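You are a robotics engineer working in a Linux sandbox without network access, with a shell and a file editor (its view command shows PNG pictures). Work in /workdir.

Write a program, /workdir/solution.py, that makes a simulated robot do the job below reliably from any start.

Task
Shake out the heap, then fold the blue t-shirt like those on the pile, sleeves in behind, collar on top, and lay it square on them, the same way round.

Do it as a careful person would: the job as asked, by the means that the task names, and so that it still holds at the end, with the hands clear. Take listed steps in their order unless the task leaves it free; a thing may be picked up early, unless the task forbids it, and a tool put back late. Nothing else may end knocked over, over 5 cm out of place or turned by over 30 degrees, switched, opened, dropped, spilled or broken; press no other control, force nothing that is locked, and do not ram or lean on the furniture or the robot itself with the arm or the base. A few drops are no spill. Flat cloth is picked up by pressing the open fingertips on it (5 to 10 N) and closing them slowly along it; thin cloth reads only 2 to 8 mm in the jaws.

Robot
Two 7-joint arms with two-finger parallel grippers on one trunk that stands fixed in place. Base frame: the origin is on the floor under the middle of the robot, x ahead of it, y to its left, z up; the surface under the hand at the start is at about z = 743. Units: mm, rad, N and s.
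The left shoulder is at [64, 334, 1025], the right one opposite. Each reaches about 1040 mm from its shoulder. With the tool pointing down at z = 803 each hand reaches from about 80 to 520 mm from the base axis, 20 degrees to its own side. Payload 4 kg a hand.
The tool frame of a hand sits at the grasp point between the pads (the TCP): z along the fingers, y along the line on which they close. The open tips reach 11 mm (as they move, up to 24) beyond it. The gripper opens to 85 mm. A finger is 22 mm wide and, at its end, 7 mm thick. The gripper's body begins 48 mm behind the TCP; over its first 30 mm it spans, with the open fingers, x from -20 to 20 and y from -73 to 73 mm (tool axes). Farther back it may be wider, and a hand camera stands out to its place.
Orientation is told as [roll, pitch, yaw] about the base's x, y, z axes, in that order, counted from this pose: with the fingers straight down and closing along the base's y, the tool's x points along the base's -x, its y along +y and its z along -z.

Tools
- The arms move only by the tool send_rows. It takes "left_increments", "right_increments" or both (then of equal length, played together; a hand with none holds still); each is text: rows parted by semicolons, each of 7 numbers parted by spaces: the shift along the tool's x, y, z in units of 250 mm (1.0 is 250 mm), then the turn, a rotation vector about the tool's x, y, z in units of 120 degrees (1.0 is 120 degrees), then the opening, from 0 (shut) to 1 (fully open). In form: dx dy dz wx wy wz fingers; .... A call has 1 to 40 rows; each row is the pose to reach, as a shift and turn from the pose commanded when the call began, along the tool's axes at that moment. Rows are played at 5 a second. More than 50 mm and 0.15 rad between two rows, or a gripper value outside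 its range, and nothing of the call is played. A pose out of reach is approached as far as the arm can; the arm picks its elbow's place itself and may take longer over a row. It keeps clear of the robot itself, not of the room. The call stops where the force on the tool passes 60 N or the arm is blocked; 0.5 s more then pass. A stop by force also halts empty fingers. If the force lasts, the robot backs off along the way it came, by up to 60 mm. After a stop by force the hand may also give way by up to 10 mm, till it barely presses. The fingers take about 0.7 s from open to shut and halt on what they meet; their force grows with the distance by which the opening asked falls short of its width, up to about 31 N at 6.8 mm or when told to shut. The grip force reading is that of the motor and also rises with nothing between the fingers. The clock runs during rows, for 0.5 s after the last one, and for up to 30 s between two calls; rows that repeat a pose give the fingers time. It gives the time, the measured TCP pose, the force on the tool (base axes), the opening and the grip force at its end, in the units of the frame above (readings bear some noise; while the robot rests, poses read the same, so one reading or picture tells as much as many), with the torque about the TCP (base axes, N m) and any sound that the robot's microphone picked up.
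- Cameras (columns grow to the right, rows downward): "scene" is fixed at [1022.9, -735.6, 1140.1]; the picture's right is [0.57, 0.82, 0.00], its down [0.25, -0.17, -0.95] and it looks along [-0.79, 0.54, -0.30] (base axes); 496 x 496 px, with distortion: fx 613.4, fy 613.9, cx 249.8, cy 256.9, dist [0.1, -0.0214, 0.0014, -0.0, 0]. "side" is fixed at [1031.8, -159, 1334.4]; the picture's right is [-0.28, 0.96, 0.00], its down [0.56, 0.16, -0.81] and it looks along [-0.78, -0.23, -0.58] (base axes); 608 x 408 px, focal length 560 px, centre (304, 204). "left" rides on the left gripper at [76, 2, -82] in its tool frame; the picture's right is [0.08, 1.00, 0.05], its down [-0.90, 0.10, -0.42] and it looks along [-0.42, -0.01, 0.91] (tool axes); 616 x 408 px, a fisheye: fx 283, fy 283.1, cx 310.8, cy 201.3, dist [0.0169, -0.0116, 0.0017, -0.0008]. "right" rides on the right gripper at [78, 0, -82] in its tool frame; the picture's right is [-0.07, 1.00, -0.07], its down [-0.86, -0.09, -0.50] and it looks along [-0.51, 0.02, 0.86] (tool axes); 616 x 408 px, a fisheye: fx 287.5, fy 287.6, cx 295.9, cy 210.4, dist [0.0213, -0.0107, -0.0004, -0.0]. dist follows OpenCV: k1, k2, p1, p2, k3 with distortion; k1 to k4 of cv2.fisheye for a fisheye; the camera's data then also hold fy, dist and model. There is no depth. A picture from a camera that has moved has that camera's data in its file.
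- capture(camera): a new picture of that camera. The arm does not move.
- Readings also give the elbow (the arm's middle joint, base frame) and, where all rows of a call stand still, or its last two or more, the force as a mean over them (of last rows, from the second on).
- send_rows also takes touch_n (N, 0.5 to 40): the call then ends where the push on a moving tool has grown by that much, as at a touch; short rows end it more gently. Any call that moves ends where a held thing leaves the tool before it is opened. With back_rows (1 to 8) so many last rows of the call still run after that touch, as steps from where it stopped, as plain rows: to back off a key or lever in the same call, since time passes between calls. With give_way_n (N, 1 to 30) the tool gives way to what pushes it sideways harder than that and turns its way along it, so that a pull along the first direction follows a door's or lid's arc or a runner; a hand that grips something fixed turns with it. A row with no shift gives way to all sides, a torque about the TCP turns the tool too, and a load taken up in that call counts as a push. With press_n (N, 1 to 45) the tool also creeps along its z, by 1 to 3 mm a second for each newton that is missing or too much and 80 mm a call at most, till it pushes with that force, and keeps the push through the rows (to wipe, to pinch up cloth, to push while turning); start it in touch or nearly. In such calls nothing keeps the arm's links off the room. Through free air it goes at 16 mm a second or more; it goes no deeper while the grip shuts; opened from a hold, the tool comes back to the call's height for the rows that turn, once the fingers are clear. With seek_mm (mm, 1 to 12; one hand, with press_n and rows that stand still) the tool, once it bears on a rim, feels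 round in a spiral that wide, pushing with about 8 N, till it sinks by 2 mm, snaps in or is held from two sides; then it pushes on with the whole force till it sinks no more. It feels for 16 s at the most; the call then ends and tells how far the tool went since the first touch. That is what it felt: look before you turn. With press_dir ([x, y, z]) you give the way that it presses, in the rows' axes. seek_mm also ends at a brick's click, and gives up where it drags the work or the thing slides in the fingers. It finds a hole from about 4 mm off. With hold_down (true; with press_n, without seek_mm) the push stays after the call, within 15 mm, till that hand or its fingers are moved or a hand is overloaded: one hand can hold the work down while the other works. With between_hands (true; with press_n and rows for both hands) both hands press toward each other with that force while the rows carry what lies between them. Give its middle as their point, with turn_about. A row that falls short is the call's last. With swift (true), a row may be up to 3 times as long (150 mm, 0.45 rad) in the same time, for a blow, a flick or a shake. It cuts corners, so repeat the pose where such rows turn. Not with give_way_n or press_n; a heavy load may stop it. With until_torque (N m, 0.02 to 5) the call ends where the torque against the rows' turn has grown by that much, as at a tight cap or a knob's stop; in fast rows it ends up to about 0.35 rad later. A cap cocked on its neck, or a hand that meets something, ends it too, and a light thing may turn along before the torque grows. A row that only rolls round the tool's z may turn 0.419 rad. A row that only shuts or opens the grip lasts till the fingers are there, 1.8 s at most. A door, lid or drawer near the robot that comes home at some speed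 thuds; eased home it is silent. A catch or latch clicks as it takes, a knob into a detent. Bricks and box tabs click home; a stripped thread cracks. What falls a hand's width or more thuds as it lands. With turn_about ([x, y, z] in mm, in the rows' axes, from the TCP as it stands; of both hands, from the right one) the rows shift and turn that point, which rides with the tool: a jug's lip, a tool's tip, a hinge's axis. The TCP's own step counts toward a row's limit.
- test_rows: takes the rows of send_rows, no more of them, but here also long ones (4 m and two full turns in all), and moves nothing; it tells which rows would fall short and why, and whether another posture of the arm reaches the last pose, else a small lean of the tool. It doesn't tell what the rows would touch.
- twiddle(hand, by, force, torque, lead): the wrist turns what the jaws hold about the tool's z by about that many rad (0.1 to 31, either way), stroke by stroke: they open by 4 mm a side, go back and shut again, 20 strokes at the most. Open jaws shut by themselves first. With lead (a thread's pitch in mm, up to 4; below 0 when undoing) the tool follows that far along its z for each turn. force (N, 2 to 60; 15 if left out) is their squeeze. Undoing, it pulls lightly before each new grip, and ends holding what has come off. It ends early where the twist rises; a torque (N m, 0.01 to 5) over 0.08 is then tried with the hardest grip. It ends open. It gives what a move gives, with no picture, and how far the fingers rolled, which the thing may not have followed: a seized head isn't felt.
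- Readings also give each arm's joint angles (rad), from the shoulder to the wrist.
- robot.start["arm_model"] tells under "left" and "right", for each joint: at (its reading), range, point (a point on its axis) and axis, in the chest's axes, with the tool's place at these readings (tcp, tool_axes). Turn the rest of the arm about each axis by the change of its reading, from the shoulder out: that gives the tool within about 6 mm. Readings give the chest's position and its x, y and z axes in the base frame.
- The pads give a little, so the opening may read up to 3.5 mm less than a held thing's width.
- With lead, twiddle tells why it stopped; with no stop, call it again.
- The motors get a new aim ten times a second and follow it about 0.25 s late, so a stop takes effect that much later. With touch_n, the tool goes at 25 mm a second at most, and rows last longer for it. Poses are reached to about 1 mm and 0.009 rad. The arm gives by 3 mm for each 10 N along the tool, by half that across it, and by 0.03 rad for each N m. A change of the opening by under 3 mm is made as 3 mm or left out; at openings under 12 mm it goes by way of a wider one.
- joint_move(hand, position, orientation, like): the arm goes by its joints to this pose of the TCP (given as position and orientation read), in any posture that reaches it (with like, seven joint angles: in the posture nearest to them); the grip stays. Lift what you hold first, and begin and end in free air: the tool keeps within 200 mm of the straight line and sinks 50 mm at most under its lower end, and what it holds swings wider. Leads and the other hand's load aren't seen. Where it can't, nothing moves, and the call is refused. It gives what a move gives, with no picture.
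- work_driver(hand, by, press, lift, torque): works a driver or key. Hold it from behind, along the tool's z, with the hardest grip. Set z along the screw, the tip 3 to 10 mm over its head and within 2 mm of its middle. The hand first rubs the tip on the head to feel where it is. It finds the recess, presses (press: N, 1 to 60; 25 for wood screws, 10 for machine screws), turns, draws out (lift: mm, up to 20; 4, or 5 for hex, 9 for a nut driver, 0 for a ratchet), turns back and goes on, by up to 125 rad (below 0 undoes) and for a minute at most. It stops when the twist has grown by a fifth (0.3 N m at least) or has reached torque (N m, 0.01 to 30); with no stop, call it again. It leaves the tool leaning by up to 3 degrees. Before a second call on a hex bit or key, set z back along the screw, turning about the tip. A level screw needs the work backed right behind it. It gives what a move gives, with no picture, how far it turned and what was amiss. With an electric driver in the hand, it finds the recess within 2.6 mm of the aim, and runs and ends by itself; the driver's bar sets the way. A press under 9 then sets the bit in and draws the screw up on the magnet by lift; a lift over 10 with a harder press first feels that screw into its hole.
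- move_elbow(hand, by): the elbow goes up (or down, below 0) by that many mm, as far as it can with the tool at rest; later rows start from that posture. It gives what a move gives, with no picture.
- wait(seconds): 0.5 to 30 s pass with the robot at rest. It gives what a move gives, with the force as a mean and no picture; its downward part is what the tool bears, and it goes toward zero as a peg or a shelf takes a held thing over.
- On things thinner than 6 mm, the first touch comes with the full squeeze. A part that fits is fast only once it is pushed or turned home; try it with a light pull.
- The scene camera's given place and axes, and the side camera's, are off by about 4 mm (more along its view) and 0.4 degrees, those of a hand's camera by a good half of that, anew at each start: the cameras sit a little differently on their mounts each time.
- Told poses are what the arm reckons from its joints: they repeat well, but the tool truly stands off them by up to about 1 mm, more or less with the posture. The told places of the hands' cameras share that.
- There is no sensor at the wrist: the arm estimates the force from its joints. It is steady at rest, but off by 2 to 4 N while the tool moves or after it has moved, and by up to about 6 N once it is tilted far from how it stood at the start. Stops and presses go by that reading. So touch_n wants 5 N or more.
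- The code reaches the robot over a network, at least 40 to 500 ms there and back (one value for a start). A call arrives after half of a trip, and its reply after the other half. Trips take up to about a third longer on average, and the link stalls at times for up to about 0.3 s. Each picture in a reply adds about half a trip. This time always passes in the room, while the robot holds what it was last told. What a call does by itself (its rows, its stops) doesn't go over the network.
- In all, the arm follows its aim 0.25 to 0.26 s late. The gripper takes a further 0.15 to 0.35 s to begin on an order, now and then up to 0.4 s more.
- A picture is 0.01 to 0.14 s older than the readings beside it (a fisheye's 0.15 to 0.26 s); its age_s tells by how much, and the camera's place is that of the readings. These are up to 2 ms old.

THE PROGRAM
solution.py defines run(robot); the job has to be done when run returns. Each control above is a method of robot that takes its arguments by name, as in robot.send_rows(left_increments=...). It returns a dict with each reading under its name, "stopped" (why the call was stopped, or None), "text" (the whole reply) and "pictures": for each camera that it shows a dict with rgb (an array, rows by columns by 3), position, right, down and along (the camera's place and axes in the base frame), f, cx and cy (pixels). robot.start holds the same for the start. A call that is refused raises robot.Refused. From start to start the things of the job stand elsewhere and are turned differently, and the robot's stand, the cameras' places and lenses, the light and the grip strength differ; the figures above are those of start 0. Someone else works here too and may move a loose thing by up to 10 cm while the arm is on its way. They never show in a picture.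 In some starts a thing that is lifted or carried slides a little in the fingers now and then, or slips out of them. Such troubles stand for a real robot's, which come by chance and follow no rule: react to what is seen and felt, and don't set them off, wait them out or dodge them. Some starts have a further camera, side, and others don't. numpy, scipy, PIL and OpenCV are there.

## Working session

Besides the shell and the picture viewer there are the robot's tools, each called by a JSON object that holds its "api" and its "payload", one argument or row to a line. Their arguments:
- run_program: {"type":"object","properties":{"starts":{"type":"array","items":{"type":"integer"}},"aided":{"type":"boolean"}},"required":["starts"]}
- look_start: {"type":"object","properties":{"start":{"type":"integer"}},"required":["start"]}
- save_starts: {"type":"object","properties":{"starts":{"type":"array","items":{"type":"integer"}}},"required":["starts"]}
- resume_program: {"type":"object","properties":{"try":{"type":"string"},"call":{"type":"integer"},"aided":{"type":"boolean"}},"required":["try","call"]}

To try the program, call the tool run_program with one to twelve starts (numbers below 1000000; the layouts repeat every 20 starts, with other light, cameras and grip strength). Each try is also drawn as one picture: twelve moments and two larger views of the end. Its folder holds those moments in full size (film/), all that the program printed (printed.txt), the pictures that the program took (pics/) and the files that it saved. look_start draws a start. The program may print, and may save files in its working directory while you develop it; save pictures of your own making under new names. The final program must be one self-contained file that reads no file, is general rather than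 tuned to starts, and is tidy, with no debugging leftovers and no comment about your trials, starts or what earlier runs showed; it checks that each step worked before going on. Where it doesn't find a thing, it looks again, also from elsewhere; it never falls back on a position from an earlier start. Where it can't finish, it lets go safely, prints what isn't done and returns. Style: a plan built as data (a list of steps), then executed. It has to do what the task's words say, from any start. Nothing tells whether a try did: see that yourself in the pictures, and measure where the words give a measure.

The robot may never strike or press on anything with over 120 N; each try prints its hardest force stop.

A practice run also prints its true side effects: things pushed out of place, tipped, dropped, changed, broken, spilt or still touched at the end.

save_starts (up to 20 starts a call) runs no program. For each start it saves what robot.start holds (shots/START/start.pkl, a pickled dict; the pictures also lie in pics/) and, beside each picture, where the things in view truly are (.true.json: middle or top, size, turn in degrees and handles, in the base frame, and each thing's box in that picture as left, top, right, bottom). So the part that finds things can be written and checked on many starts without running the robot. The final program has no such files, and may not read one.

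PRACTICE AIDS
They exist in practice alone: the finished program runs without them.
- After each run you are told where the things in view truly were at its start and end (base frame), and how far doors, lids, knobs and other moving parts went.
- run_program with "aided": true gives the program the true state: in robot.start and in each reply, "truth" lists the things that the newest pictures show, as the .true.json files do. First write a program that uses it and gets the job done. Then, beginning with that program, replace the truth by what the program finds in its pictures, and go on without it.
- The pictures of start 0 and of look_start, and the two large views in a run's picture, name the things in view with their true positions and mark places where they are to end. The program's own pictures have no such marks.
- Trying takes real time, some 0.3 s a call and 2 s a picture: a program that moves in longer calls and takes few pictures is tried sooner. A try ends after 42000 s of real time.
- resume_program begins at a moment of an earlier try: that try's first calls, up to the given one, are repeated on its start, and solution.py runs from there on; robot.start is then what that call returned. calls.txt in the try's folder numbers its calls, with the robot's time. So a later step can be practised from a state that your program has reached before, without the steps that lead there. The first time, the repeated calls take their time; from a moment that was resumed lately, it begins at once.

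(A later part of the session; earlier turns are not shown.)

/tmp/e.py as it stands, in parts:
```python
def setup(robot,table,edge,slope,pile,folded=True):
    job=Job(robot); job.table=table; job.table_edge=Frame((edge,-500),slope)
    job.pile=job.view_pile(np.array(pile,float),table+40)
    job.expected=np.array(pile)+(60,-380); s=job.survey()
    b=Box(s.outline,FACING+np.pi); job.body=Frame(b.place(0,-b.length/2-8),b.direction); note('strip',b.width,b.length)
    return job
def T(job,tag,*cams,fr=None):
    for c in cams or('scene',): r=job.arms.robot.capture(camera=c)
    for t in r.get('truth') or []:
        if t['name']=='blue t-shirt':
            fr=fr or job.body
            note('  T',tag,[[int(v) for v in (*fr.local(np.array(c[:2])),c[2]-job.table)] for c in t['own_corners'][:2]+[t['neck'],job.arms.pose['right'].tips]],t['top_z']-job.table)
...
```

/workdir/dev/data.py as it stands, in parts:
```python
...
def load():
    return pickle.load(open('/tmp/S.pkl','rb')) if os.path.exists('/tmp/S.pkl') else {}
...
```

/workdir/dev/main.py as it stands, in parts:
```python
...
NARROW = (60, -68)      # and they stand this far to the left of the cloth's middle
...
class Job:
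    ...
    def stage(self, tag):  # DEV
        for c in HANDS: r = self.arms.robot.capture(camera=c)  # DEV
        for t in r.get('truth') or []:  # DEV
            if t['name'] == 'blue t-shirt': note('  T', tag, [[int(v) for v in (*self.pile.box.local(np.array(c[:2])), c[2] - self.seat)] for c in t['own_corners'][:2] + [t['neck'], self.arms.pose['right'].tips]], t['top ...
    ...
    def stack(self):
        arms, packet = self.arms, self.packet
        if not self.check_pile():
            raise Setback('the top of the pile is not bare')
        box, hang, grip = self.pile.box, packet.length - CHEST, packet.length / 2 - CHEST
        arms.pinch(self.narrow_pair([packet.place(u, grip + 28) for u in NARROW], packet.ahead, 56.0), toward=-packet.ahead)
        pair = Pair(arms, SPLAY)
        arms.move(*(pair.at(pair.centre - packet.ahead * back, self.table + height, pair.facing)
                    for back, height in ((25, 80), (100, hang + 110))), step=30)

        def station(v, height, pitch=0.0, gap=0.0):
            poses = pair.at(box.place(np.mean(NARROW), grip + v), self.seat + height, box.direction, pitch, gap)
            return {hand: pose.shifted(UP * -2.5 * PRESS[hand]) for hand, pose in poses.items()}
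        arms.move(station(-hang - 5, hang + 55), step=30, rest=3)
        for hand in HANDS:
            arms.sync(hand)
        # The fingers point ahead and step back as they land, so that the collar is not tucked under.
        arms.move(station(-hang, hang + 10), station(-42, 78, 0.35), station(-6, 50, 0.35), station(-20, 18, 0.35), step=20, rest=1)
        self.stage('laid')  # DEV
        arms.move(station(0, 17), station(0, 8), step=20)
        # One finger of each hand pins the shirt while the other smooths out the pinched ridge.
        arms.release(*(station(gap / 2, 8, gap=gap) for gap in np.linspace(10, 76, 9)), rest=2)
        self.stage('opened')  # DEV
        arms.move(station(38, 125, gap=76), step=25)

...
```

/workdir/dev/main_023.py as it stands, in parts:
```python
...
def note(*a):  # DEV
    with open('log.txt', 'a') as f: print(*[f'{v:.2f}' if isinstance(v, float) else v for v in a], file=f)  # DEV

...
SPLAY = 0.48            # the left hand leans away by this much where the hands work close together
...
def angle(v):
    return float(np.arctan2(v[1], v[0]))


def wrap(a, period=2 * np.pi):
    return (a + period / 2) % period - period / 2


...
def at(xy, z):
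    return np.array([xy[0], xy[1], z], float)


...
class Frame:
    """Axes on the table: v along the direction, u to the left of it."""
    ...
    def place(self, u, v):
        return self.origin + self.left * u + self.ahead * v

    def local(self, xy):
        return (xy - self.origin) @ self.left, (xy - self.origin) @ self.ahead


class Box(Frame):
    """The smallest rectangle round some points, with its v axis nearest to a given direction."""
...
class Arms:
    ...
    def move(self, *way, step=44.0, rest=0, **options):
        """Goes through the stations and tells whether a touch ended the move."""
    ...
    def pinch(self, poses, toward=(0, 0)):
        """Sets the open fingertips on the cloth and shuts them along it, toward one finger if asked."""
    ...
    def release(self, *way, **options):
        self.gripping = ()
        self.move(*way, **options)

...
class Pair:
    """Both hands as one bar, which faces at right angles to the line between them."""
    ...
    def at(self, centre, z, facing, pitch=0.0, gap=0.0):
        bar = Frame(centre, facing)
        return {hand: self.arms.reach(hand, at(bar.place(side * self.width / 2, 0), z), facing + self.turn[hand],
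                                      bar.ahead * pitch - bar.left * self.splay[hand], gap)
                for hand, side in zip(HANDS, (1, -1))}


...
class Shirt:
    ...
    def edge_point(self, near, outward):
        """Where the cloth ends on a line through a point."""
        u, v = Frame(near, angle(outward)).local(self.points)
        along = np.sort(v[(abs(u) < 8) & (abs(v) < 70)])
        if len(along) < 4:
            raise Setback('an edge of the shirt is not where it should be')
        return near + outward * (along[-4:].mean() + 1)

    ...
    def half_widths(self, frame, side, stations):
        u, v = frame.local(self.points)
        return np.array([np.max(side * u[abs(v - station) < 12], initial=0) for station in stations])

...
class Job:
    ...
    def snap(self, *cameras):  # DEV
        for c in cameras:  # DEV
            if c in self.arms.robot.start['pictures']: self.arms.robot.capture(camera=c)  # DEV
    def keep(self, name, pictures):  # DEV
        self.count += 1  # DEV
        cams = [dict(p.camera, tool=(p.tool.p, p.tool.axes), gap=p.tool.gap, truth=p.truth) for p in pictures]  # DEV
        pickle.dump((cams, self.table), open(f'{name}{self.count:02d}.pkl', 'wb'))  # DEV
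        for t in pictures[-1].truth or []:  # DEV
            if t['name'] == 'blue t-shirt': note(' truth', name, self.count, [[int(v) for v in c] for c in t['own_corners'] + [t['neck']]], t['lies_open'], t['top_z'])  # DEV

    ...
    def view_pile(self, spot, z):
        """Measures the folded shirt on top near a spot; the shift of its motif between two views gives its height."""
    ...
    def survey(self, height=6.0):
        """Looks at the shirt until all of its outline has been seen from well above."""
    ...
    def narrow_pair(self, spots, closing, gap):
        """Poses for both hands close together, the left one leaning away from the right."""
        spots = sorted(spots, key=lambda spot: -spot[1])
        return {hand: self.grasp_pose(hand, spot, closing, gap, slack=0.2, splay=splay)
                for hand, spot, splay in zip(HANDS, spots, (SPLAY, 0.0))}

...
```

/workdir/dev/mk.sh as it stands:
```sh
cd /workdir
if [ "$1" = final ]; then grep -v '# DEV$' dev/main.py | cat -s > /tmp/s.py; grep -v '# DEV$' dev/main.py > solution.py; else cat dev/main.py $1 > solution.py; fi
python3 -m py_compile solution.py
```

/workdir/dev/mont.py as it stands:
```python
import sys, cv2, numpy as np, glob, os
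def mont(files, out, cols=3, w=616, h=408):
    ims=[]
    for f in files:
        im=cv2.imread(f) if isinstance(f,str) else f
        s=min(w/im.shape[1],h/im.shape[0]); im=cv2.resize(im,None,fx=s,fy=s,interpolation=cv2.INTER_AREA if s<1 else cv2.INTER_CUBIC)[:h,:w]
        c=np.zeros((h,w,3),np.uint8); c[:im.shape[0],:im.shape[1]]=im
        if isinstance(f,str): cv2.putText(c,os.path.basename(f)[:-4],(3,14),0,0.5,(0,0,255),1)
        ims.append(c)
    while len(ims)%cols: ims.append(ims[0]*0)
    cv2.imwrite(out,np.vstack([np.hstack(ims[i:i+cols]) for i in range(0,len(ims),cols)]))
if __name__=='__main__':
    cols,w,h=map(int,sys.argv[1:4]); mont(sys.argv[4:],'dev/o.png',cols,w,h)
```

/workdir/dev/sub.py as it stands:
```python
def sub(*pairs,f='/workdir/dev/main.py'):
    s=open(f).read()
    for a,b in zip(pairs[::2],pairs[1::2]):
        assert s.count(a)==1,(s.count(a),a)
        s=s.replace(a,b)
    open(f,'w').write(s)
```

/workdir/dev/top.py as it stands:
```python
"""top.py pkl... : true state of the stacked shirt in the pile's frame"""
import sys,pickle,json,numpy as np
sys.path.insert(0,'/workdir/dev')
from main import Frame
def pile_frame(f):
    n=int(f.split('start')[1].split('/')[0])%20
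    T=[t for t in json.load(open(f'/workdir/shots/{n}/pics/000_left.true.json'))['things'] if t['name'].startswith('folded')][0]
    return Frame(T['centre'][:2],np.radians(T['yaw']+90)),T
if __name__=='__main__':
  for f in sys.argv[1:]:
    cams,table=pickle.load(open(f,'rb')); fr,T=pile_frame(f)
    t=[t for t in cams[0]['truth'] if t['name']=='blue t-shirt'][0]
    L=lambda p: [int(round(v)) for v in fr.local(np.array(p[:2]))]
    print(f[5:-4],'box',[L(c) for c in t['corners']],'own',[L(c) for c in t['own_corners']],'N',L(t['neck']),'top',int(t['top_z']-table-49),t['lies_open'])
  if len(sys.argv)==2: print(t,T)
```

```bash
cd /workdir; R=runs/032_start60; sed -n '10,$p' $R/log.txt | cut -c1-160; python3 dev/top.py $R/top*.pkl | head -1;  python3 dev/mont.py 3 616 408 $(ls $R/pics/*.png | tail -15 | sed -n '1p;3p;6,10p;13,14p')
```

```text
  322 R21 l[395, -476, 809] e4 F-0.8 w35.5 J0.4,0.8,0.0 r[471, -579, 811] e2 F-0.1 w35.9 J0.0,0.8,-0.4 
  elbows 0.16 0.00 None
  326 R28 l[395, -476, 774] e4 F0.2 w35.5 J0.2,0.7,-0.1 r[471, -579, 776] e2 F0.9 w35.9 J-0.0,0.7,-0.4 
  328 R58 l[410, -466, 739] e8 F5.0 w2.7 J0.1,0.6,-0.0 r[486, -569, 741] e6 F10.6 w5.9 J-0.0,0.7,-0.5 
  332 R118 l[712, -256, 770] e1 F0.1 w2.7 J-0.3,0.9,0.8 r[784, -362, 770] e1 F0.7 w5.5 J0.1,1.4,-1.0 
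  334 R131 l[712, -256, 765] e1 F0.5 w23.8 J-0.3,0.9,0.8 r[784, -362, 765] e1 F-0.1 w24.2 J0.1,1.4,-1.0 
  T folded [[-84, 273, -32], [-180, 349, -31], [-181, 281, -6], [-210, 352, -25]] 1.00
  336 R150 l[758, -225, 843] e1 F-0.9 w23.8 J-0.3,0.9,0.8 r[830, -332, 843] e2 F-0.7 w24.2 J0.1,1.3,-1.1 
  340 R154 l[465, 293, 1043] e3 F0.4 w84.6 J0.1,1.4,0.0 r[654, -341, 1073] e2 F-2.1 w85.0 J-0.2,1.1,-0.1 
 truth map 2 [[751, -216, 756], [794, -331, 752], [706, -287, 747], [705, -343, 751], [783, -274, 752]] 0.29 791.00
packet [ 703.  -328.3] -2.07 203.89 217.21 0.92 (array([ -6.9, -13.7]), array([-10.8,  -6.3,  -3.6]))
  342 R156 l[465, 293, 1043] e3 F0.5 w84.6 J0.1,1.4,0.0 r[487, -68, 1073] e3 F-1.8 w85.0 J-0.4,1.0,-0.1 
  344 R158 l[465, 293, 1043] e3 F0.5 w84.6 J0.1,1.4,0.0 r[483, -218, 1073] e1 F-0.8 w85.0 J-0.3,1.0,0.0 
pile [521.6 -47.3] -19.79 177.10 216.59 781.43 [  2.7 -20.8]
  348 R162 l[700, -260, 809] e1 F-1.2 w56.2 J-0.1,0.8,0.1 r[768, -368, 811] e1 F-2.1 w56.6 J0.1,1.5,-0.9 
  elbows -0.05 0.07 None
  351 R169 l[700, -260, 774] e1 F-0.1 w55.8 J-0.1,0.7,0.1 r[768, -368, 776] e1 F-0.3 w56.6 J0.1,1.4,-0.9 
  355 R241 l[676, -274, 739] e11 F8.3 w8.2 J-0.0,0.6,0.1 r[744, -383, 741] e11 F10.9 w5.9 J0.1,1.2,-0.9 
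  358 R282 l[591, -328, 967] e1 F-0.5 w7.4 J-0.1,1.1,-0.0 r[659, -436, 967] e1 F0.8 w5.1 J0.1,1.5,-0.8 
  362 R352 l[435, 48, 949] e1 F1.1 w7.0 J-0.7,1.0,1.5 r[392, -73, 955] e1 F-0.5 w5.1 J0.1,1.1,-2.3 
  365 R436 l[528, 14, 798] e6 F8.6 w7.0 J-0.7,0.2,1.7 r[485, -106, 804] e1 F1.8 w4.7 J0.3,0.5,-2.8 
  T laid [[44, -34, 11], [-95, 22, -21], [4, 38, 4], [-67, -14, 13]] 51.00
  367 R484 l[547, 7, 788] e8 F15.1 w7.0 J-0.5,0.9,1.5 r[504, -113, 794] e7 F13.0 w4.7 J-0.1,0.8,-2.3 
  370 R544 l[583, -6, 788] e2 F1.8 w76.8 J-0.5,1.0,1.5 r[540, -126, 794] e4 F7.6 w77.2 J-0.0,0.8,-2.3 
  T opened [[42, -28, 14], [-96, 21, -21], [6, 68, 4], [-67, 43, 3]] 58.00
  371 R562 l[583, -6, 905] e62 F-0.1 w76.8 J-0.5,1.1,1.5 r[540, -126, 910] e63 F-0.1 w76.0 J-0.0,1.0,-2.3 clock: 370.9 left_gripper_width: 76.8 left_grasp_force
  372 R567 l[583, -6, 905] e1 F0.1 w76.8 J-0.5,1.2,1.4 r[540, -126, 910] e1 F-1.1 w76.0 J-0.0,1.1,-2.3 
  378 R570 l[465, 293, 1043] e1 F-1.0 w85.0 J0.0,1.3,0.0 r[488, -69, 1073] e0 F-0.2 w84.6 J-0.6,1.0,-0.2 
  380 R572 l[465, 293, 1043] e0 F-0.9 w85.0 J0.0,1.3,0.0 r[483, -218, 1073] e0 F-0.8 w84.6 J-0.5,1.0,-0.0 
 truth top 3 [[509, 2, 807], [510, -144, 768], [477, -27, 800], [483, -39, 808], [589, -64, 794]] 0.30 845.00
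  384 R576 r[437, -17, 870] e1 F-1.1 w84.6 J-0.2,0.8,-2.8 
  388 R580 l[465, 293, 1043] e0 F-0.5 w85.0 J0.0,1.3,0.0 r[483, -218, 1073] e0 F-0.5 w85.0 J-0.5,1.0,-0.0 
 truth slant 4 [[509, 2, 807], [510, -144, 768], [477, -27, 800], [483, -39, 808], [589, -64, 794]] 0.30 845.00
reach [ 85.8  78.7 101.1]
the shirt does not lie folded on the pile
032_start60/top03 box [[-131, -110], [-75, 76], [90, 65], [104, -113]] own [[43, -29], [-93, 24], [5, -49], [-4, -39]] N [10, 69] top 53 0.3
```

View /workdir/dev/o.png

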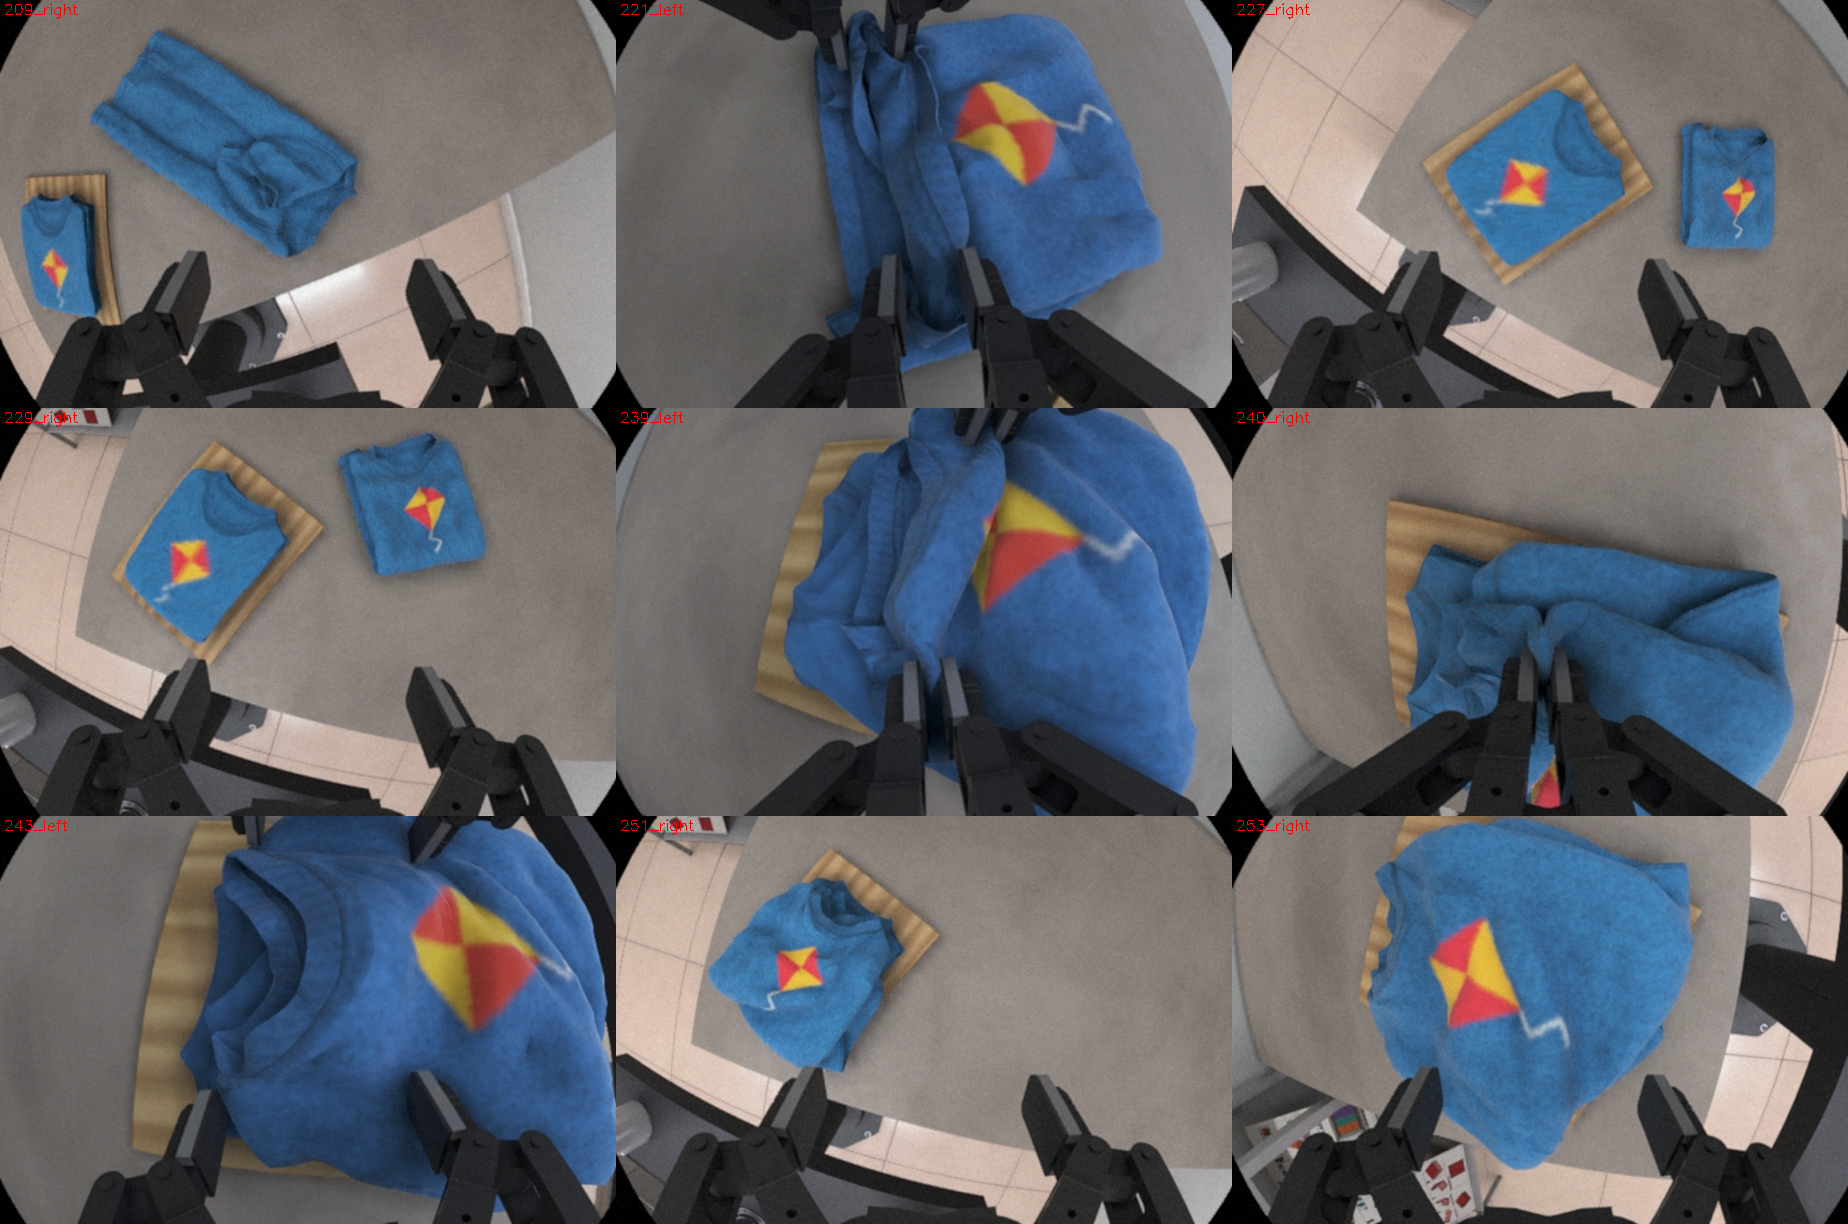

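```bash
cd /workdir; python3 - <<'E'
import pickle,numpy as np
s=pickle.load(open('shots/0/start.pkl','rb'))
for h in('left','right'): print(h,s['arm_model'][h])
E
grep -n "def fold_hem" -A62 dev/main_023.py; grep -h '^packet' runs/023*/log.txt; grep -ho 'J[-0-9.]*,[-0-9.]*,[-0-9.]*' runs/0[12]*/log.txt | awk -F, '{print $3}' | sort -n | sed -n '1,3p;$p'
```

```text
left {'at': [0.78453, 0.89431, 0.17226, 0.58154, -0.13491, 1.67185, 2.45201], 'range': [[-3.05433, 3.05433], [-2.19911, 2.19911], [-3.05433, 3.05433], [0.03491, 2.53073], [-3.05433, 3.05433], [-2.04204, 2.04204], [-3.05433, 3.05433]], 'point': [[60.0, 330.0, -128.4], [63.8, 333.8, 0.0], [184.4, 222.4, 131.7], [296.6, 101.6, 262.6], [452.6, -35.3, 282.8], [533.8, -102.5, 293.5], [533.7, -102.6, 126.0]], 'axis': [[0.0, 0.0, -1.0], [0.7064, 0.7078, 0.0], [0.5519, -0.5509, 0.6261], [0.62, 0.7731, 0.1337], [0.7675, -0.633, 0.1011], [0.6363, 0.7714, -0.0001], [0.0002, -0.0003, -1.0]], 'slides': [False, False, False, False, False, False, False], 'tcp': [533.7, -102.7, -16.0], 'tool_axes': [[-1.0, 0.0001, -0.0002], [0.0001, 1.0, -0.0003], [0.0002, -0.0003, -1.0]]}
right {'at': [-0.148, 0.49829, 0.62046, 1.39312, -0.28938, 1.34059, -2.36789], 'range': [[-3.05433, 3.05433], [-2.19911, 2.19911], [-3.05433, 3.05433], [0.03491, 2.53073], [-3.05433, 3.05433], [-2.04204, 2.04204], [-3.05433, 3.05433]], 'point': [[60.0, -330.0, -128.4], [59.2, -335.3, 0.0], [157.7, -356.5, 184.8], [261.2, -366.6, 367.8], [410.0, -504.2, 318.6], [483.7, -576.3, 294.5], [483.9, -576.3, 127.1]], 'axis': [[0.0, 0.0, 1.0], [0.1475, 0.9891, 0.0], [-0.4727, 0.0705, -0.8784], [0.6251, 0.7294, -0.2779], [-0.6949, 0.6822, 0.2275], [0.7006, 0.7136, 0.0], [-0.0005, 0.0005, 1.0]], 'slides': [False, False, False, False, False, False, False], 'tcp': [484.0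, -576.3, -15.0], 'tool_axes': [[-1.0, 0.0024, -0.0005], [0.0024, 1.0, -0.0005], [0.0005, -0.0005, -1.0]]}
999:    def fold_hem(self):
1000-        arms, body, shirt = self.arms, self.body, self.shirt
1001-        left, right = (shirt.half_widths(body, side, (50, 230, 300, 375)) for side in (1, -1))
1002-        middle = (left - right) / 2
1003-        apart = np.clip((left[0] + right[0]) / 2 - 16, 64, 72)
1004-        spots = [shirt.edge_point(body.place(middle[0] + side * apart, 10), -body.ahead) + body.ahead * 23 for side in (1, -1)]
1005-        self.collar = np.mean([shirt.edge_point(body.place(middle[1:].mean() + u, 405), body.ahead) for u in (-25, 25)], axis=0)
1006-        arms.pinch(self.narrow_pair(spots, body.ahead, 32.0))
1007-        pair = Pair(arms, SPLAY)
1008-        start, end, facing = pair.centre + body.ahead * 16, self.collar - body.ahead * (COLLAR_GRIP + 18), angle(-body.ahead)
1009-        arms.move(*(pair.at(start + (end - start) * (1 - np.cos(np.pi * t)) / 2 + (pair.centre - start) * (1 - t) ** 3,
1010-                            self.table + 0.4 * distance(start, end) * np.sin(np.pi * t) + 35 * t,
1011-                            pair.facing + wrap(facing - pair.facing) * t) for t in np.linspace(0.1, 1, 10)))
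1012-        arms.release(pair.at(end, self.table + 35, facing, gap=40), pair.at(end + body.ahead * 10, self.table + 100, facing, gap=40))
1013-        self.expected = body.place(0, 320)
1014-        packet = Box(self.survey(height=14).outline, body.direction)
1015-        note('packet', np.array(body.local(packet.origin)), np.degrees(wrap(packet.direction - body.direction)), packet.width, packet.length, np.array(body.local(self.collar)))  # DEV
1016-        if abs(packet.width - self.pile.box.width - 8) > 22 or abs(packet.length - self.pile.box.length - 26) > 22:
1017-            raise Setback('the folded shirt is not the size of the others')
1018-
1019-    def stack(self):
1020-        arms, body = self.arms, self.body
1021-        self.check_pile()
1022-        box, top = self.pile.box, self.pile.top
1023-        u, v = body.local(self.shirt.points)
1024-        grip = body.local(self.collar)[1] - COLLAR_GRIP
1025-        hang = grip - np.percentile(v, 1)
1026-        poses = self.narrow_pair([body.place(u.mean() + side * 68, grip + COLLAR_GRIP / 2) for side in (1, -1)], body.ahead, COLLAR_GRIP)
1027-        arms.pinch({hand: arms.reach(hand, q.tips, q.turn, q.lean - body.ahead * 0.06, q.gap) for hand, q in poses.items()},
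1028-                   toward=-body.ahead)
1029-        pair = Pair(arms, SPLAY)
1030-        end = (hang - COLLAR_GRIP) / 2 - 16
1031-        note('stack', hang, end)  # DEV
1032-
1033-        def station(v, height, pitch=0.0, gap=0.0):
1034-            return pair.at(box.place(-5, v), top + height, box.direction, pitch, gap)
1035-        arms.move(pair.at(pair.centre - body.ahead * 50, self.table + 90, pair.facing),
1036-                  pair.at(pair.centre - body.ahead * 130, self.table + hang + 110, pair.facing),
1037-                  station(end - hang + 2, hang + 55), step=30, rest=5)
1038-        self.snap('right')  # DEV
1039-        arms.move(station(end - hang + 7, hang + 5), station(end, 35, -0.6), step=20)
1040-        # Sweeping on with the fingers ajar unrolls the collar.
1041-        arms.release(station(end, 31, -0.6, 24), rest=2)
1042-        arms.move(station(end + 85, 24, -0.6, 24), station(end + 90, 130, -0.3, 24), step=25)
1043-
1044-    def square(self):
1045-        box = self.pile.box
1046-        wanted = self.pile.motif + box.ahead * 8
1047-        for nudges_left in (2, 1, 0):
1048-            seen = self.view_pile(box.origin, self.pile.top + 40)
1049-            self.keep('top', self.last_views); self.snap('side', 'scene')  # DEV
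1050-            if not seen or seen.top < self.pile.top + 12:
1051-                raise Setback('the shirt does not lie on the pile')
1052-            off = (seen.motif - wanted + 2 * (seen.box.origin - box.origin)) / 2.5
1053-            note('motif', np.array(box.local(seen.motif)), np.array(box.local(seen.box.origin)), np.array(box.local(box.origin + off)), np.degrees(wrap(seen.box.direction - box.direction, np.pi / 2)), box.beyond(seen.box.points).max())  # DEV
1054-            if np.linalg.norm(off) < 9 or not nudges_left:
1055-                break
1056-            self.nudge(box.origin + off, -off)
1057-        if np.linalg.norm(off) > 15 or box.beyond(seen.box.points).max() > 18:
1058-            raise Setback('the shirt does not lie square on the pile')
1059-
1060-
1061-def hanging_outline(hold):
packet [ 18.2 302.2] 1.37 195.05 248.03 [ 12.8 422.2]
packet [  6.6 303.1] 3.57 199.54 225.91 [  6.6 417.1]
packet [  3.7 307. ] 1.39 203.56 246.62 [  1. 421.]
packet [  8.5 299.4] 1.37 187.60 248.07 [  7.9 417.5]
packet [ 11.9 312.5] 1.54 190.75 239.25 [  8.  430.6]
packet [ 13.6 302.9] 5.06 202.88 229.87 [ 14.  419.4]
packet [ -6.5 310.8] 1.95 183.29 220.73 [ -0.7 429.2]
packet [  8.1 307.7] 0.63 191.78 229.49 [ 11.  428.3]
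packet [ 14.8 312.2] 1.09 196.98 239.28 [ 12.7 431.5]
-2.9
-2.7
-2.7
2.8
```

```bash
cd /workdir; grep -n "^COLLAR_GRIP" dev/main_023.py; cd dev; cat > x7.py <<'E'
def run(robot):
    self=job=setup(robot,743.0,290,0,(521,-49))
    self.seat = 791
    arms, body, shirt = self.arms, self.body, self.shirt
    left, right = (shirt.half_widths(body, side, (50, 230, 300, 375)) for side in (1, -1))
    middle = (left - right) / 2
    spots = [shirt.edge_point(body.place(middle[0] - u, 10), -body.ahead) + body.ahead * 23 for u in NARROW]
    collar = Frame(np.mean([shirt.edge_point(body.place(middle[1:].mean() + u, 405), body.ahead) for u in (-25, 25)], axis=0), angle(-body.ahead))
    arms.pinch(self.narrow_pair(spots, body.ahead, 32.0))
    pair = Pair(arms, SPLAY)
    start, end = pair.centre, collar.place(np.mean(NARROW), 58)
    def station(share, height, gap=0.0):
        return pair.at(start + (end - start) * share, self.table + height, pair.facing + wrap(collar.direction - pair.facing) * share, 0, gap)
    arms.move(station(0.05, 40), station(0.13, 80), station(0.25, 112), station(0.4, 125), station(0.6, 110), station(0.82, 72), station(1, 38), step=36)
    arms.release(station(1, 38, 36), station(1.05, 100, 36))
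    self.expected = body.place(0, 320)
    packet = self.packet = Box(self.survey(height=14).outline, collar.direction)
    note('packet', np.array(collar.local(packet.origin)), np.degrees(wrap(packet.direction - collar.direction)), packet.width, packet.length)
    T(self,'hem','right',fr=collar)
    box, L = self.pile.box, packet.length
    spots = [self.shirt.edge_point(packet.place(u, L/2), packet.ahead) - packet.ahead * 12 for u in (54,-62)]
    arms.pinch(self.narrow_pair(spots, packet.ahead, 40.0), toward=-packet.ahead)
    pair = Pair(arms, SPLAY)
    T(self,'pinched','left',fr=collar)
    arms.move(*(pair.at(pair.centre - packet.ahead * back, self.table + height, pair.facing) for back, height in ((25, 70), (150, 185), (170, L + 60))), step=36)
    T(self,'lifted','scene','side',fr=collar)
    def station(v, height, gap=0.0):
        return pair.at(box.place(-4, v), self.seat + height, box.direction, 0, gap)
    arms.move(station(L/2+10, L+5), step=30, rest=3)
    T(self,'above','scene',fr=box)
    arms.move(station(L/2-30, L-45), station(-L/2+48, 34), station(-L/2+28, 16), step=22)
    self.stage('laid')
    arms.release(station(-L/2+28, 16, 30), rest=2)
    arms.move(station(-L/2-10, 16, 30), station(-L/2-12, 120, 30), step=25)
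    self.view_pile(box.origin, self.seat + 22); self.keep('top', self.last_views); self.snap('scene')
E
cd ..; cat dev/h.py dev/x7.py > /tmp/e.py; sh dev/mk.sh /tmp/e.py
```

```text
50:COLLAR_GRIP = 80.0      # the folded shirt is carried this far from the collar, where the hem is held too
```

{"api": "resume_program", "payload": {
  "try": "019_start60",
  "call": 165,
  "aided": true
}}

```text
start 60: the program ran to its end; ended at 370 s after 41 calls; force stops 0; side effects: none; picture: runs/033_start60/film.png
truly, at the start (base frame, mm): blue t-shirt middle [583.0, -372.0, 770.0], its own corners (two of the hem, then the upper outer ends) [[632.0, -416.0, 744.0], [644.0, -325.0, 744.0], [629.0, -288.0, 744.0], [587.0, -466.0, 744.0]], the middle of its top edge [503.0, -310.0, 744.0], 20% lying open; folded blue t-shirt middle [521.0, -49.0, 782.0], turned -111.0 degrees; folded blue t-shirt middle [527.0, -47.0, 761.0], turned -113.0 degrees; pile board middle [525.0, -48.0, 747.0], turned -112.0 degrees
truly, at the end (base frame, mm): blue t-shirt middle [497.0, -36.0, 803.0], its own corners (two of the hem, then the upper outer ends) [[596.0, 63.0, 751.0], [526.0, -152.0, 803.0], [545.0, -31.0, 805.0], [528.0, -66.0, 809.0]], the middle of its top edge [618.0, -85.0, 794.0], 36% lying open; folded blue t-shirt middle [521.0, -49.0, 782.0], turned -111.0 degrees; folded blue t-shirt middle [527.0, -47.0, 761.0], turned -113.0 degrees; pile board middle [525.0, -48.0, 747.0], turned -112.0 degrees
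```

```bash
cd /workdir; R=runs/033_start60; sed -n '10,$p' $R/log.txt | cut -c1-160; python3 dev/top.py $R/top*.pkl | head -1;  python3 dev/mont.py 3 616 408 $(ls $R/pics/*.png | tail -10 | sed -n '1,8p;10p')
```

```text
  319 R19 l[714, -257, 809] e3 F-0.3 w32.4 J0.4,0.9,0.3 r[774, -371, 811] e2 F0.4 w32.4 J-0.0,1.5,-0.9 
  elbows 0.24 -0.03 None
  322 R24 l[714, -257, 774] e4 F-0.2 w32.4 J0.2,0.8,0.3 r[774, -371, 776] e2 F-0.9 w32.4 J-0.0,1.5,-0.9 
  326 R54 l[714, -257, 739] e8 F6.4 w3.1 J0.2,0.7,0.3 r[774, -371, 741] e6 F4.9 w3.9 J-0.0,1.4,-0.9 
  330 R97 l[425, -455, 781] e1 F-0.2 w3.1 J0.4,0.7,-0.4 r[498, -561, 781] e1 F-0.5 w3.5 J-0.1,0.8,-0.5 
  331 R110 l[410, -465, 843] e0 F-0.3 w36.3 J0.4,0.9,-0.4 r[484, -571, 843] e1 F-0.9 w35.5 J-0.1,0.9,-0.4 
  335 R116 l[465, 293, 1043] e2 F-0.6 w85.0 J0.6,1.4,0.2 r[471, -458, 1073] e2 F-1.2 w82.7 J-0.3,1.0,-0.0 
 truth map 2 [[396, -475, 776], [461, -560, 761], [458, -474, 764], [515, -491, 762], [414, -532, 751]] 0.28 792.00
packet [  3.3 109.3] -0.25 203.08 221.51
  T hem [[60, 22, 33], [-46, 28, 18], [3, 5, 8], [31, 94, 330]] 49.00
  340 R121 l[549, -374, 809] e1 F-0.6 w39.8 J0.3,0.7,0.2 r[614, -470, 811] e1 F-1.2 w40.2 J-0.1,1.0,-0.8 
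  elbows 0.27 -0.14 None
  343 R128 l[549, -374, 774] e0 F0.3 w39.8 J0.3,0.7,0.2 r[614, -470, 776] e1 F-0.5 w40.2 J-0.1,0.9,-0.8 
  346 R167 l[533, -385, 739] e12 F8.5 w8.2 J0.3,0.6,0.2 r[598, -481, 741] e12 F14.0 w6.6 J-0.1,0.8,-0.8 
  T pinched [[64, 25, 33], [-47, 31, 18], [2, 6, 8], [-59, 185, -1]] 46.00
  350 R222 l[392, -481, 1025] e2 F0.2 w4.7 J0.4,1.0,-0.2 r[457, -577, 1025] e1 F-0.6 w6.2 J-0.2,1.4,-0.5 
  T lifted [[86, 4, 109], [-57, 4, 120], [1, 39, 65], [-58, 15, 281]] 301.00
  355 R301 l[653, -37, 1018] e1 F-0.7 w4.3 J-0.1,1.6,1.5 r[613, -146, 1018] e2 F-0.6 w5.9 J-0.1,1.6,-2.3 
  T above [[94, 112, 106], [-58, 107, 114], [9, 142, 62], [-62, 120, 274]] 297.00
  359 R363 l[462, 32, 807] e1 F2.7 w4.3 J-0.2,0.8,2.1 r[422, -77, 807] e2 F-1.1 w5.9 J-0.2,0.7,-2.4 
  T laid [[127, 34, -39], [-95, 41, 13], [-3, 121, -3], [-62, -82, 16]] 38.00
  361 R400 l[462, 32, 807] e1 F1.9 w30.4 J-0.2,0.8,2.0 r[422, -77, 807] e1 F-0.8 w30.0 J-0.2,0.7,-2.4 
  363 R418 l[424, 46, 911] e1 F-0.5 w30.4 J-0.2,1.0,1.9 r[384, -63, 911] e1 F-0.7 w30.0 J-0.2,1.0,-2.4 
  368 R422 l[465, 293, 1043] e1 F0.2 w85.0 J0.4,1.3,0.1 r[487, -68, 1073] e2 F-1.1 w85.0 J-0.7,1.0,-0.2 
  370 R424 l[465, 293, 1043] e1 F-0.4 w85.0 J0.4,1.3,0.1 r[482, -218, 1073] e2 F-1.3 w85.0 J-0.5,1.0,-0.0 
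pile [512.9 -36.1] -19.57 221.60 233.13 821.21 [-8.8  3.7]
 truth top 3 [[596, 63, 751], [526, -152, 803], [545, -31, 805], [528, -66, 809], [618, -85, 794]] 0.36 829.00
033_start60/top03 box [[-95, -122], [-86, 93], [98, 92], [105, -120]] own [[131, 30], [-94, 42], [25, 16], [-13, 13]] N [1, 103] top 37 0.36
```

View /workdir/dev/o.png

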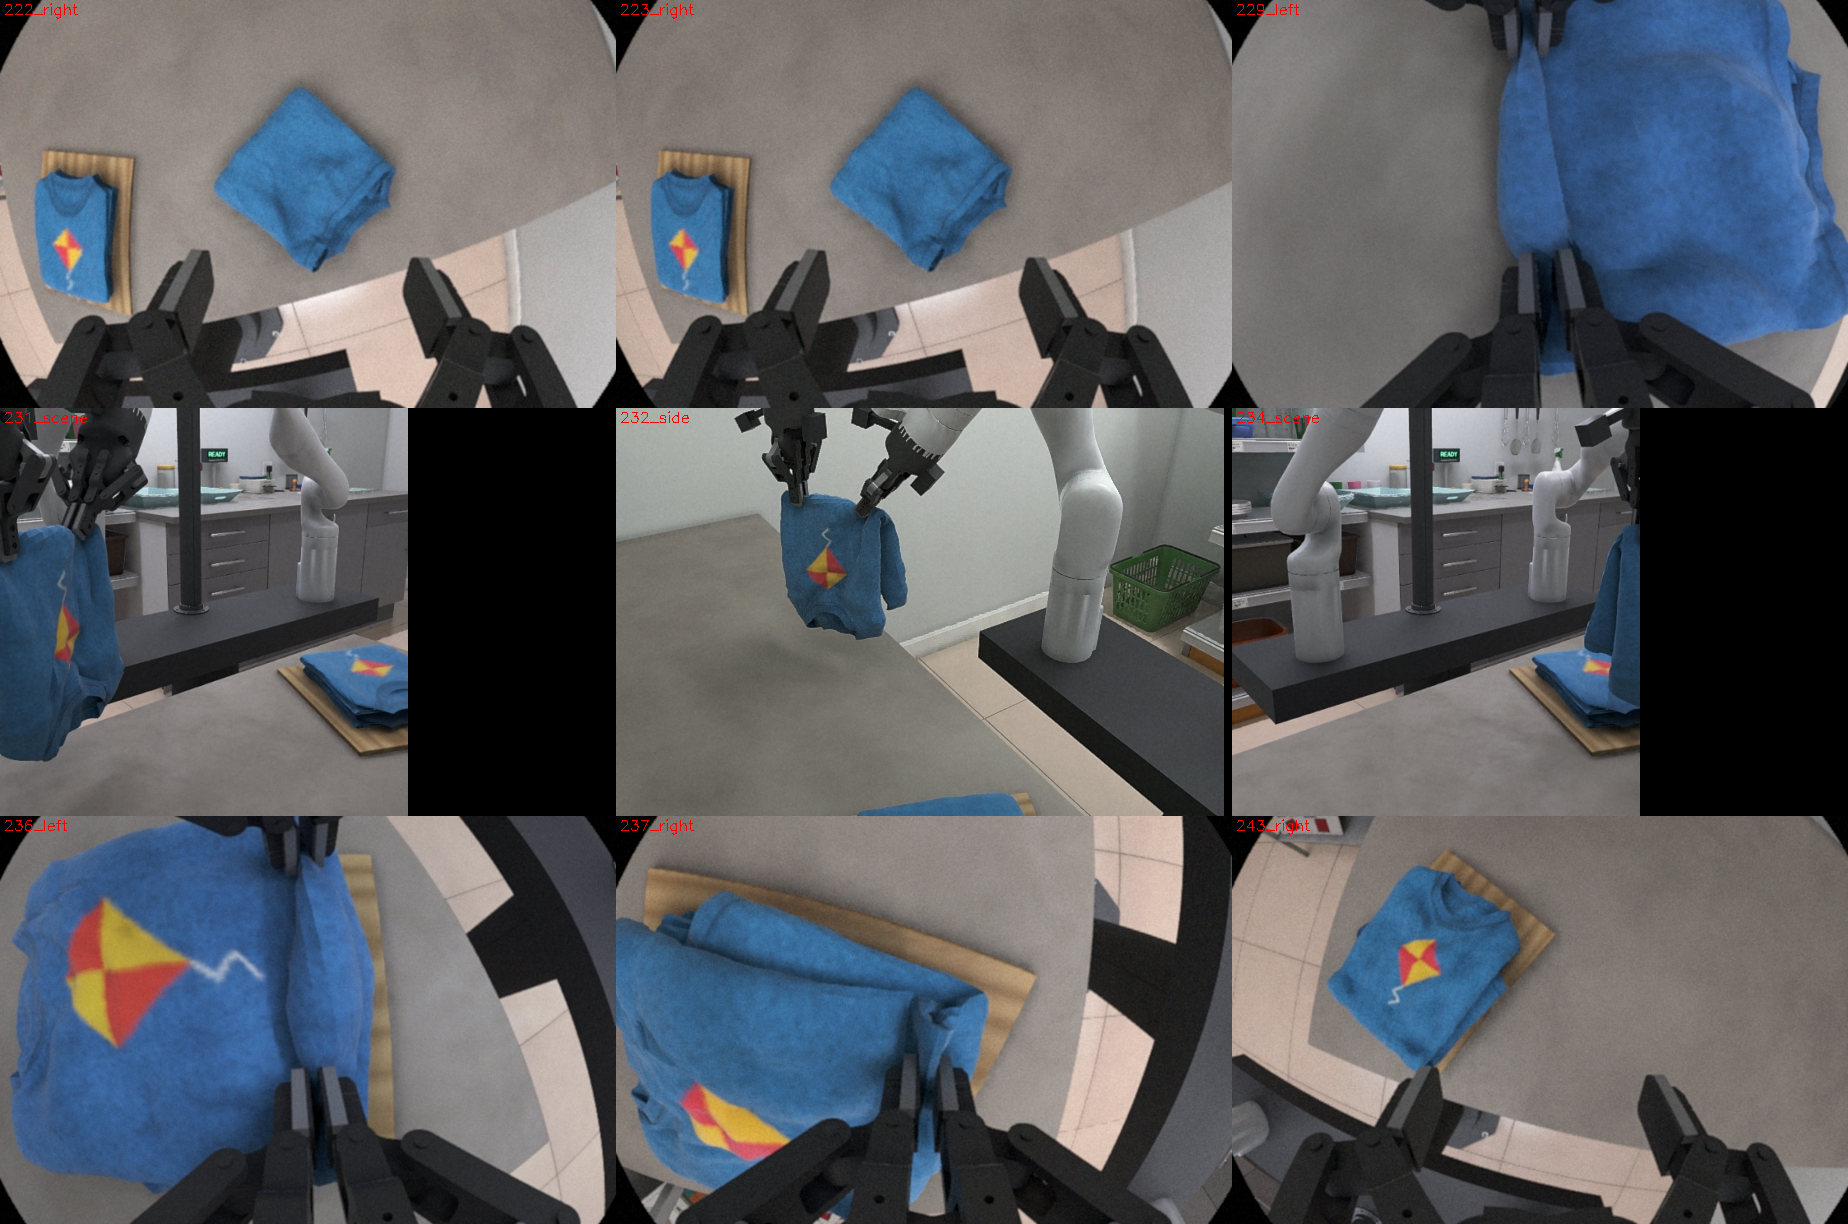

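```bash
cd /workdir/dev; python3 - <<'E'
from sub import sub
sub("packet.ahead * 12 for u in (54,-62)]","packet.ahead * 21 for u in (64,-70)]",
"packet.ahead, 40.0), toward","packet.ahead, 56.0), toward",
"""    arms.move(station(L/2+10, L+5), step=30, rest=3)
    T(self,'above','scene',fr=box)
    arms.move(station(L/2-30, L-45), station(-L/2+48, 34), station(-L/2+28, 16), step=22)
    self.stage('laid')
    arms.release(station(-L/2+28, 16, 30), rest=2)
    arms.move(station(-L/2-10, 16, 30), station(-L/2-12, 120, 30), step=25)
""","""    arms.move(station(165, L), station(165, L-50), step=30, rest=1)
    T(self,'above','side',fr=box)
    arms.move(station(50, L-50), step=22)
    T(self,'drawn','scene',fr=box)
    arms.move(station(-L/2+62, 36), station(-L/2+42, 16), step=22)
    self.stage('laid')
    arms.release(station(-L/2+42, 16, 30), rest=2)
    arms.move(station(-L/2-5, 16, 30), station(-L/2-7, 120, 30), step=25)
""",f='x7.py')
E
cd ..; cat dev/h.py dev/x7.py > /tmp/e.py; sh dev/mk.sh /tmp/e.py
```

```text
(no output)
```

{"api": "resume_program", "payload": {
  "try": "019_start60",
  "call": 165,
  "aided": true
}}

```text
start 60: the program ran to its end; ended at 373 s after 43 calls; force stops 0; side effects: none; picture: runs/034_start60/film.png
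truly, at the start (base frame, mm): blue t-shirt middle [583.0, -372.0, 770.0], its own corners (two of the hem, then the upper outer ends) [[632.0, -416.0, 744.0], [644.0, -325.0, 744.0], [629.0, -288.0, 744.0], [587.0, -466.0, 744.0]], the middle of its top edge [503.0, -310.0, 744.0], 20% lying open; folded blue t-shirt middle [521.0, -49.0, 782.0], turned -111.0 degrees; folded blue t-shirt middle [527.0, -47.0, 761.0], turned -113.0 degrees; pile board middle [525.0, -48.0, 747.0], turned -112.0 degrees
truly, at the end (base frame, mm): blue t-shirt middle [476.0, -32.0, 803.0], its own corners (two of the hem, then the upper outer ends) [[547.0, 64.0, 754.0], [494.0, -124.0, 801.0], [524.0, -25.0, 797.0], [498.0, -64.0, 806.0]], the middle of its top edge [614.0, -73.0, 794.0], 34% lying open; folded blue t-shirt middle [521.0, -49.0, 782.0], turned -111.0 degrees; folded blue t-shirt middle [527.0, -47.0, 761.0], turned -113.0 degrees; pile board middle [525.0, -48.0, 747.0], turned -112.0 degrees
```

```bash
cd /workdir; R=runs/034_start60; sed -n '13,$p' $R/log.txt | cut -c1-160; python3 dev/top.py $R/top*.pkl | head -1;  python3 dev/mont.py 3 616 408 $(ls $R/pics/*.png | tail -11 | sed -n '1p;3,10p')
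```

```text
  327 R53 l[715, -255, 739] e8 F5.6 w3.9 J0.1,0.7,0.2 r[774, -369, 741] e7 F7.8 w4.7 J-0.0,1.4,-0.9 
  332 R104 l[426, -454, 781] e2 F-2.5 w3.5 J0.3,0.7,-0.4 r[498, -560, 781] e1 F-1.4 w2.7 J-0.1,0.8,-0.5 
  333 R118 l[411, -464, 843] e2 F-0.3 w35.5 J0.3,0.9,-0.5 r[484, -570, 843] e1 F-0.7 w35.9 J-0.1,0.9,-0.4 
  338 R126 l[465, 293, 1043] e5 F0.2 w85.0 J0.6,1.4,0.2 r[471, -456, 1073] e1 F-0.7 w82.7 J-0.3,1.0,-0.0 
 truth map 2 [[405, -474, 767], [473, -560, 762], [462, -469, 767], [517, -487, 762], [414, -529, 751]] 0.29 799.00
packet [  1.  111.9] 0.92 204.11 228.46
  T hem [[55, 29, 24], [-54, 37, 19], [4, 6, 8], [32, 93, 330]] 56.00
  342 R130 l[540, -368, 809] e2 F-0.1 w55.4 J0.2,0.7,0.1 r[618, -478, 811] e0 F-0.1 w55.8 J-0.1,1.0,-0.8 
  elbows 0.21 -0.13 None
  346 R142 l[540, -368, 774] e1 F-0.6 w55.4 J0.2,0.6,0.1 r[618, -478, 776] e0 F-0.6 w55.8 J-0.1,0.9,-0.8 
  349 R184 l[518, -384, 739] e11 F9.6 w7.0 J0.2,0.5,0.1 r[595, -494, 741] e11 F12.1 w6.6 J-0.1,0.8,-0.8 
  T pinched [[53, 28, 20], [-59, 42, 18], [1, 9, 9], [-67, 175, -1]] 51.00
  352 R239 l[379, -482, 1031] e0 F-1.4 w6.6 J0.4,1.0,-0.2 r[456, -592, 1031] e1 F0.0 w6.6 J-0.2,1.4,-0.4 
  T lifted [[83, -25, 130], [-59, -4, 148], [8, 8, 93], [-70, 5, 288]] 320.00
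  358 R317 l[698, -44, 969] e1 F0.3 w6.6 J-0.2,1.5,1.6 r[652, -170, 969] e2 F0.3 w6.6 J-0.1,1.5,-2.2 
  T above [[93, 141, 69], [-60, 152, 84], [15, 164, 33], [-71, 165, 226]] 259.00
  360 R343 l[589, -5, 969] e2 F0.5 w6.6 J-0.2,1.4,1.6 r[544, -131, 969] e2 F-1.5 w6.6 J-0.1,1.3,-2.3 
  T drawn [[100, 25, 70], [-61, 42, 85], [13, 117, 43], [-71, 50, 226]] 258.00
  362 R388 l[475, 37, 807] e1 F1.7 w6.6 J-0.3,0.8,2.0 r[429, -89, 807] e2 F1.2 w6.6 J-0.1,0.7,-2.4 
  T laid [[115, -10, -37], [-82, 4, 10], [11, 110, 3], [-71, -72, 16]] 49.00
  364 R423 l[475, 37, 807] e1 F1.0 w29.6 J-0.3,0.8,2.0 r[429, -89, 807] e2 F0.6 w29.6 J-0.1,0.7,-2.4 
  366 R444 l[429, 54, 911] e2 F-0.8 w29.6 J-0.3,1.0,1.9 r[383, -72, 911] e2 F-1.0 w29.6 J-0.2,1.0,-2.4 
  371 R447 l[465, 293, 1043] e2 F-1.8 w82.7 J0.2,1.3,0.1 r[487, -68, 1073] e2 F-0.9 w85.0 J-0.6,1.0,-0.2 
  373 R449 l[465, 293, 1043] e2 F-1.5 w82.7 J0.2,1.3,0.1 r[482, -218, 1073] e2 F-1.0 w85.0 J-0.5,1.0,-0.0 
pile [503.7 -34.6] -18.43 216.40 247.93 814.70 [-7.8  3.9]
 truth top 3 [[547, 64, 754], [494, -124, 801], [524, -25, 797], [498, -64, 806], [614, -73, 794]] 0.34 839.00
034_start60/top03 box [[-106, -120], [-88, 87], [96, 74], [89, -138]] own [[115, -16], [-80, 2], [23, -6], [-22, -16]] N [11, 95] top 47 0.34
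```

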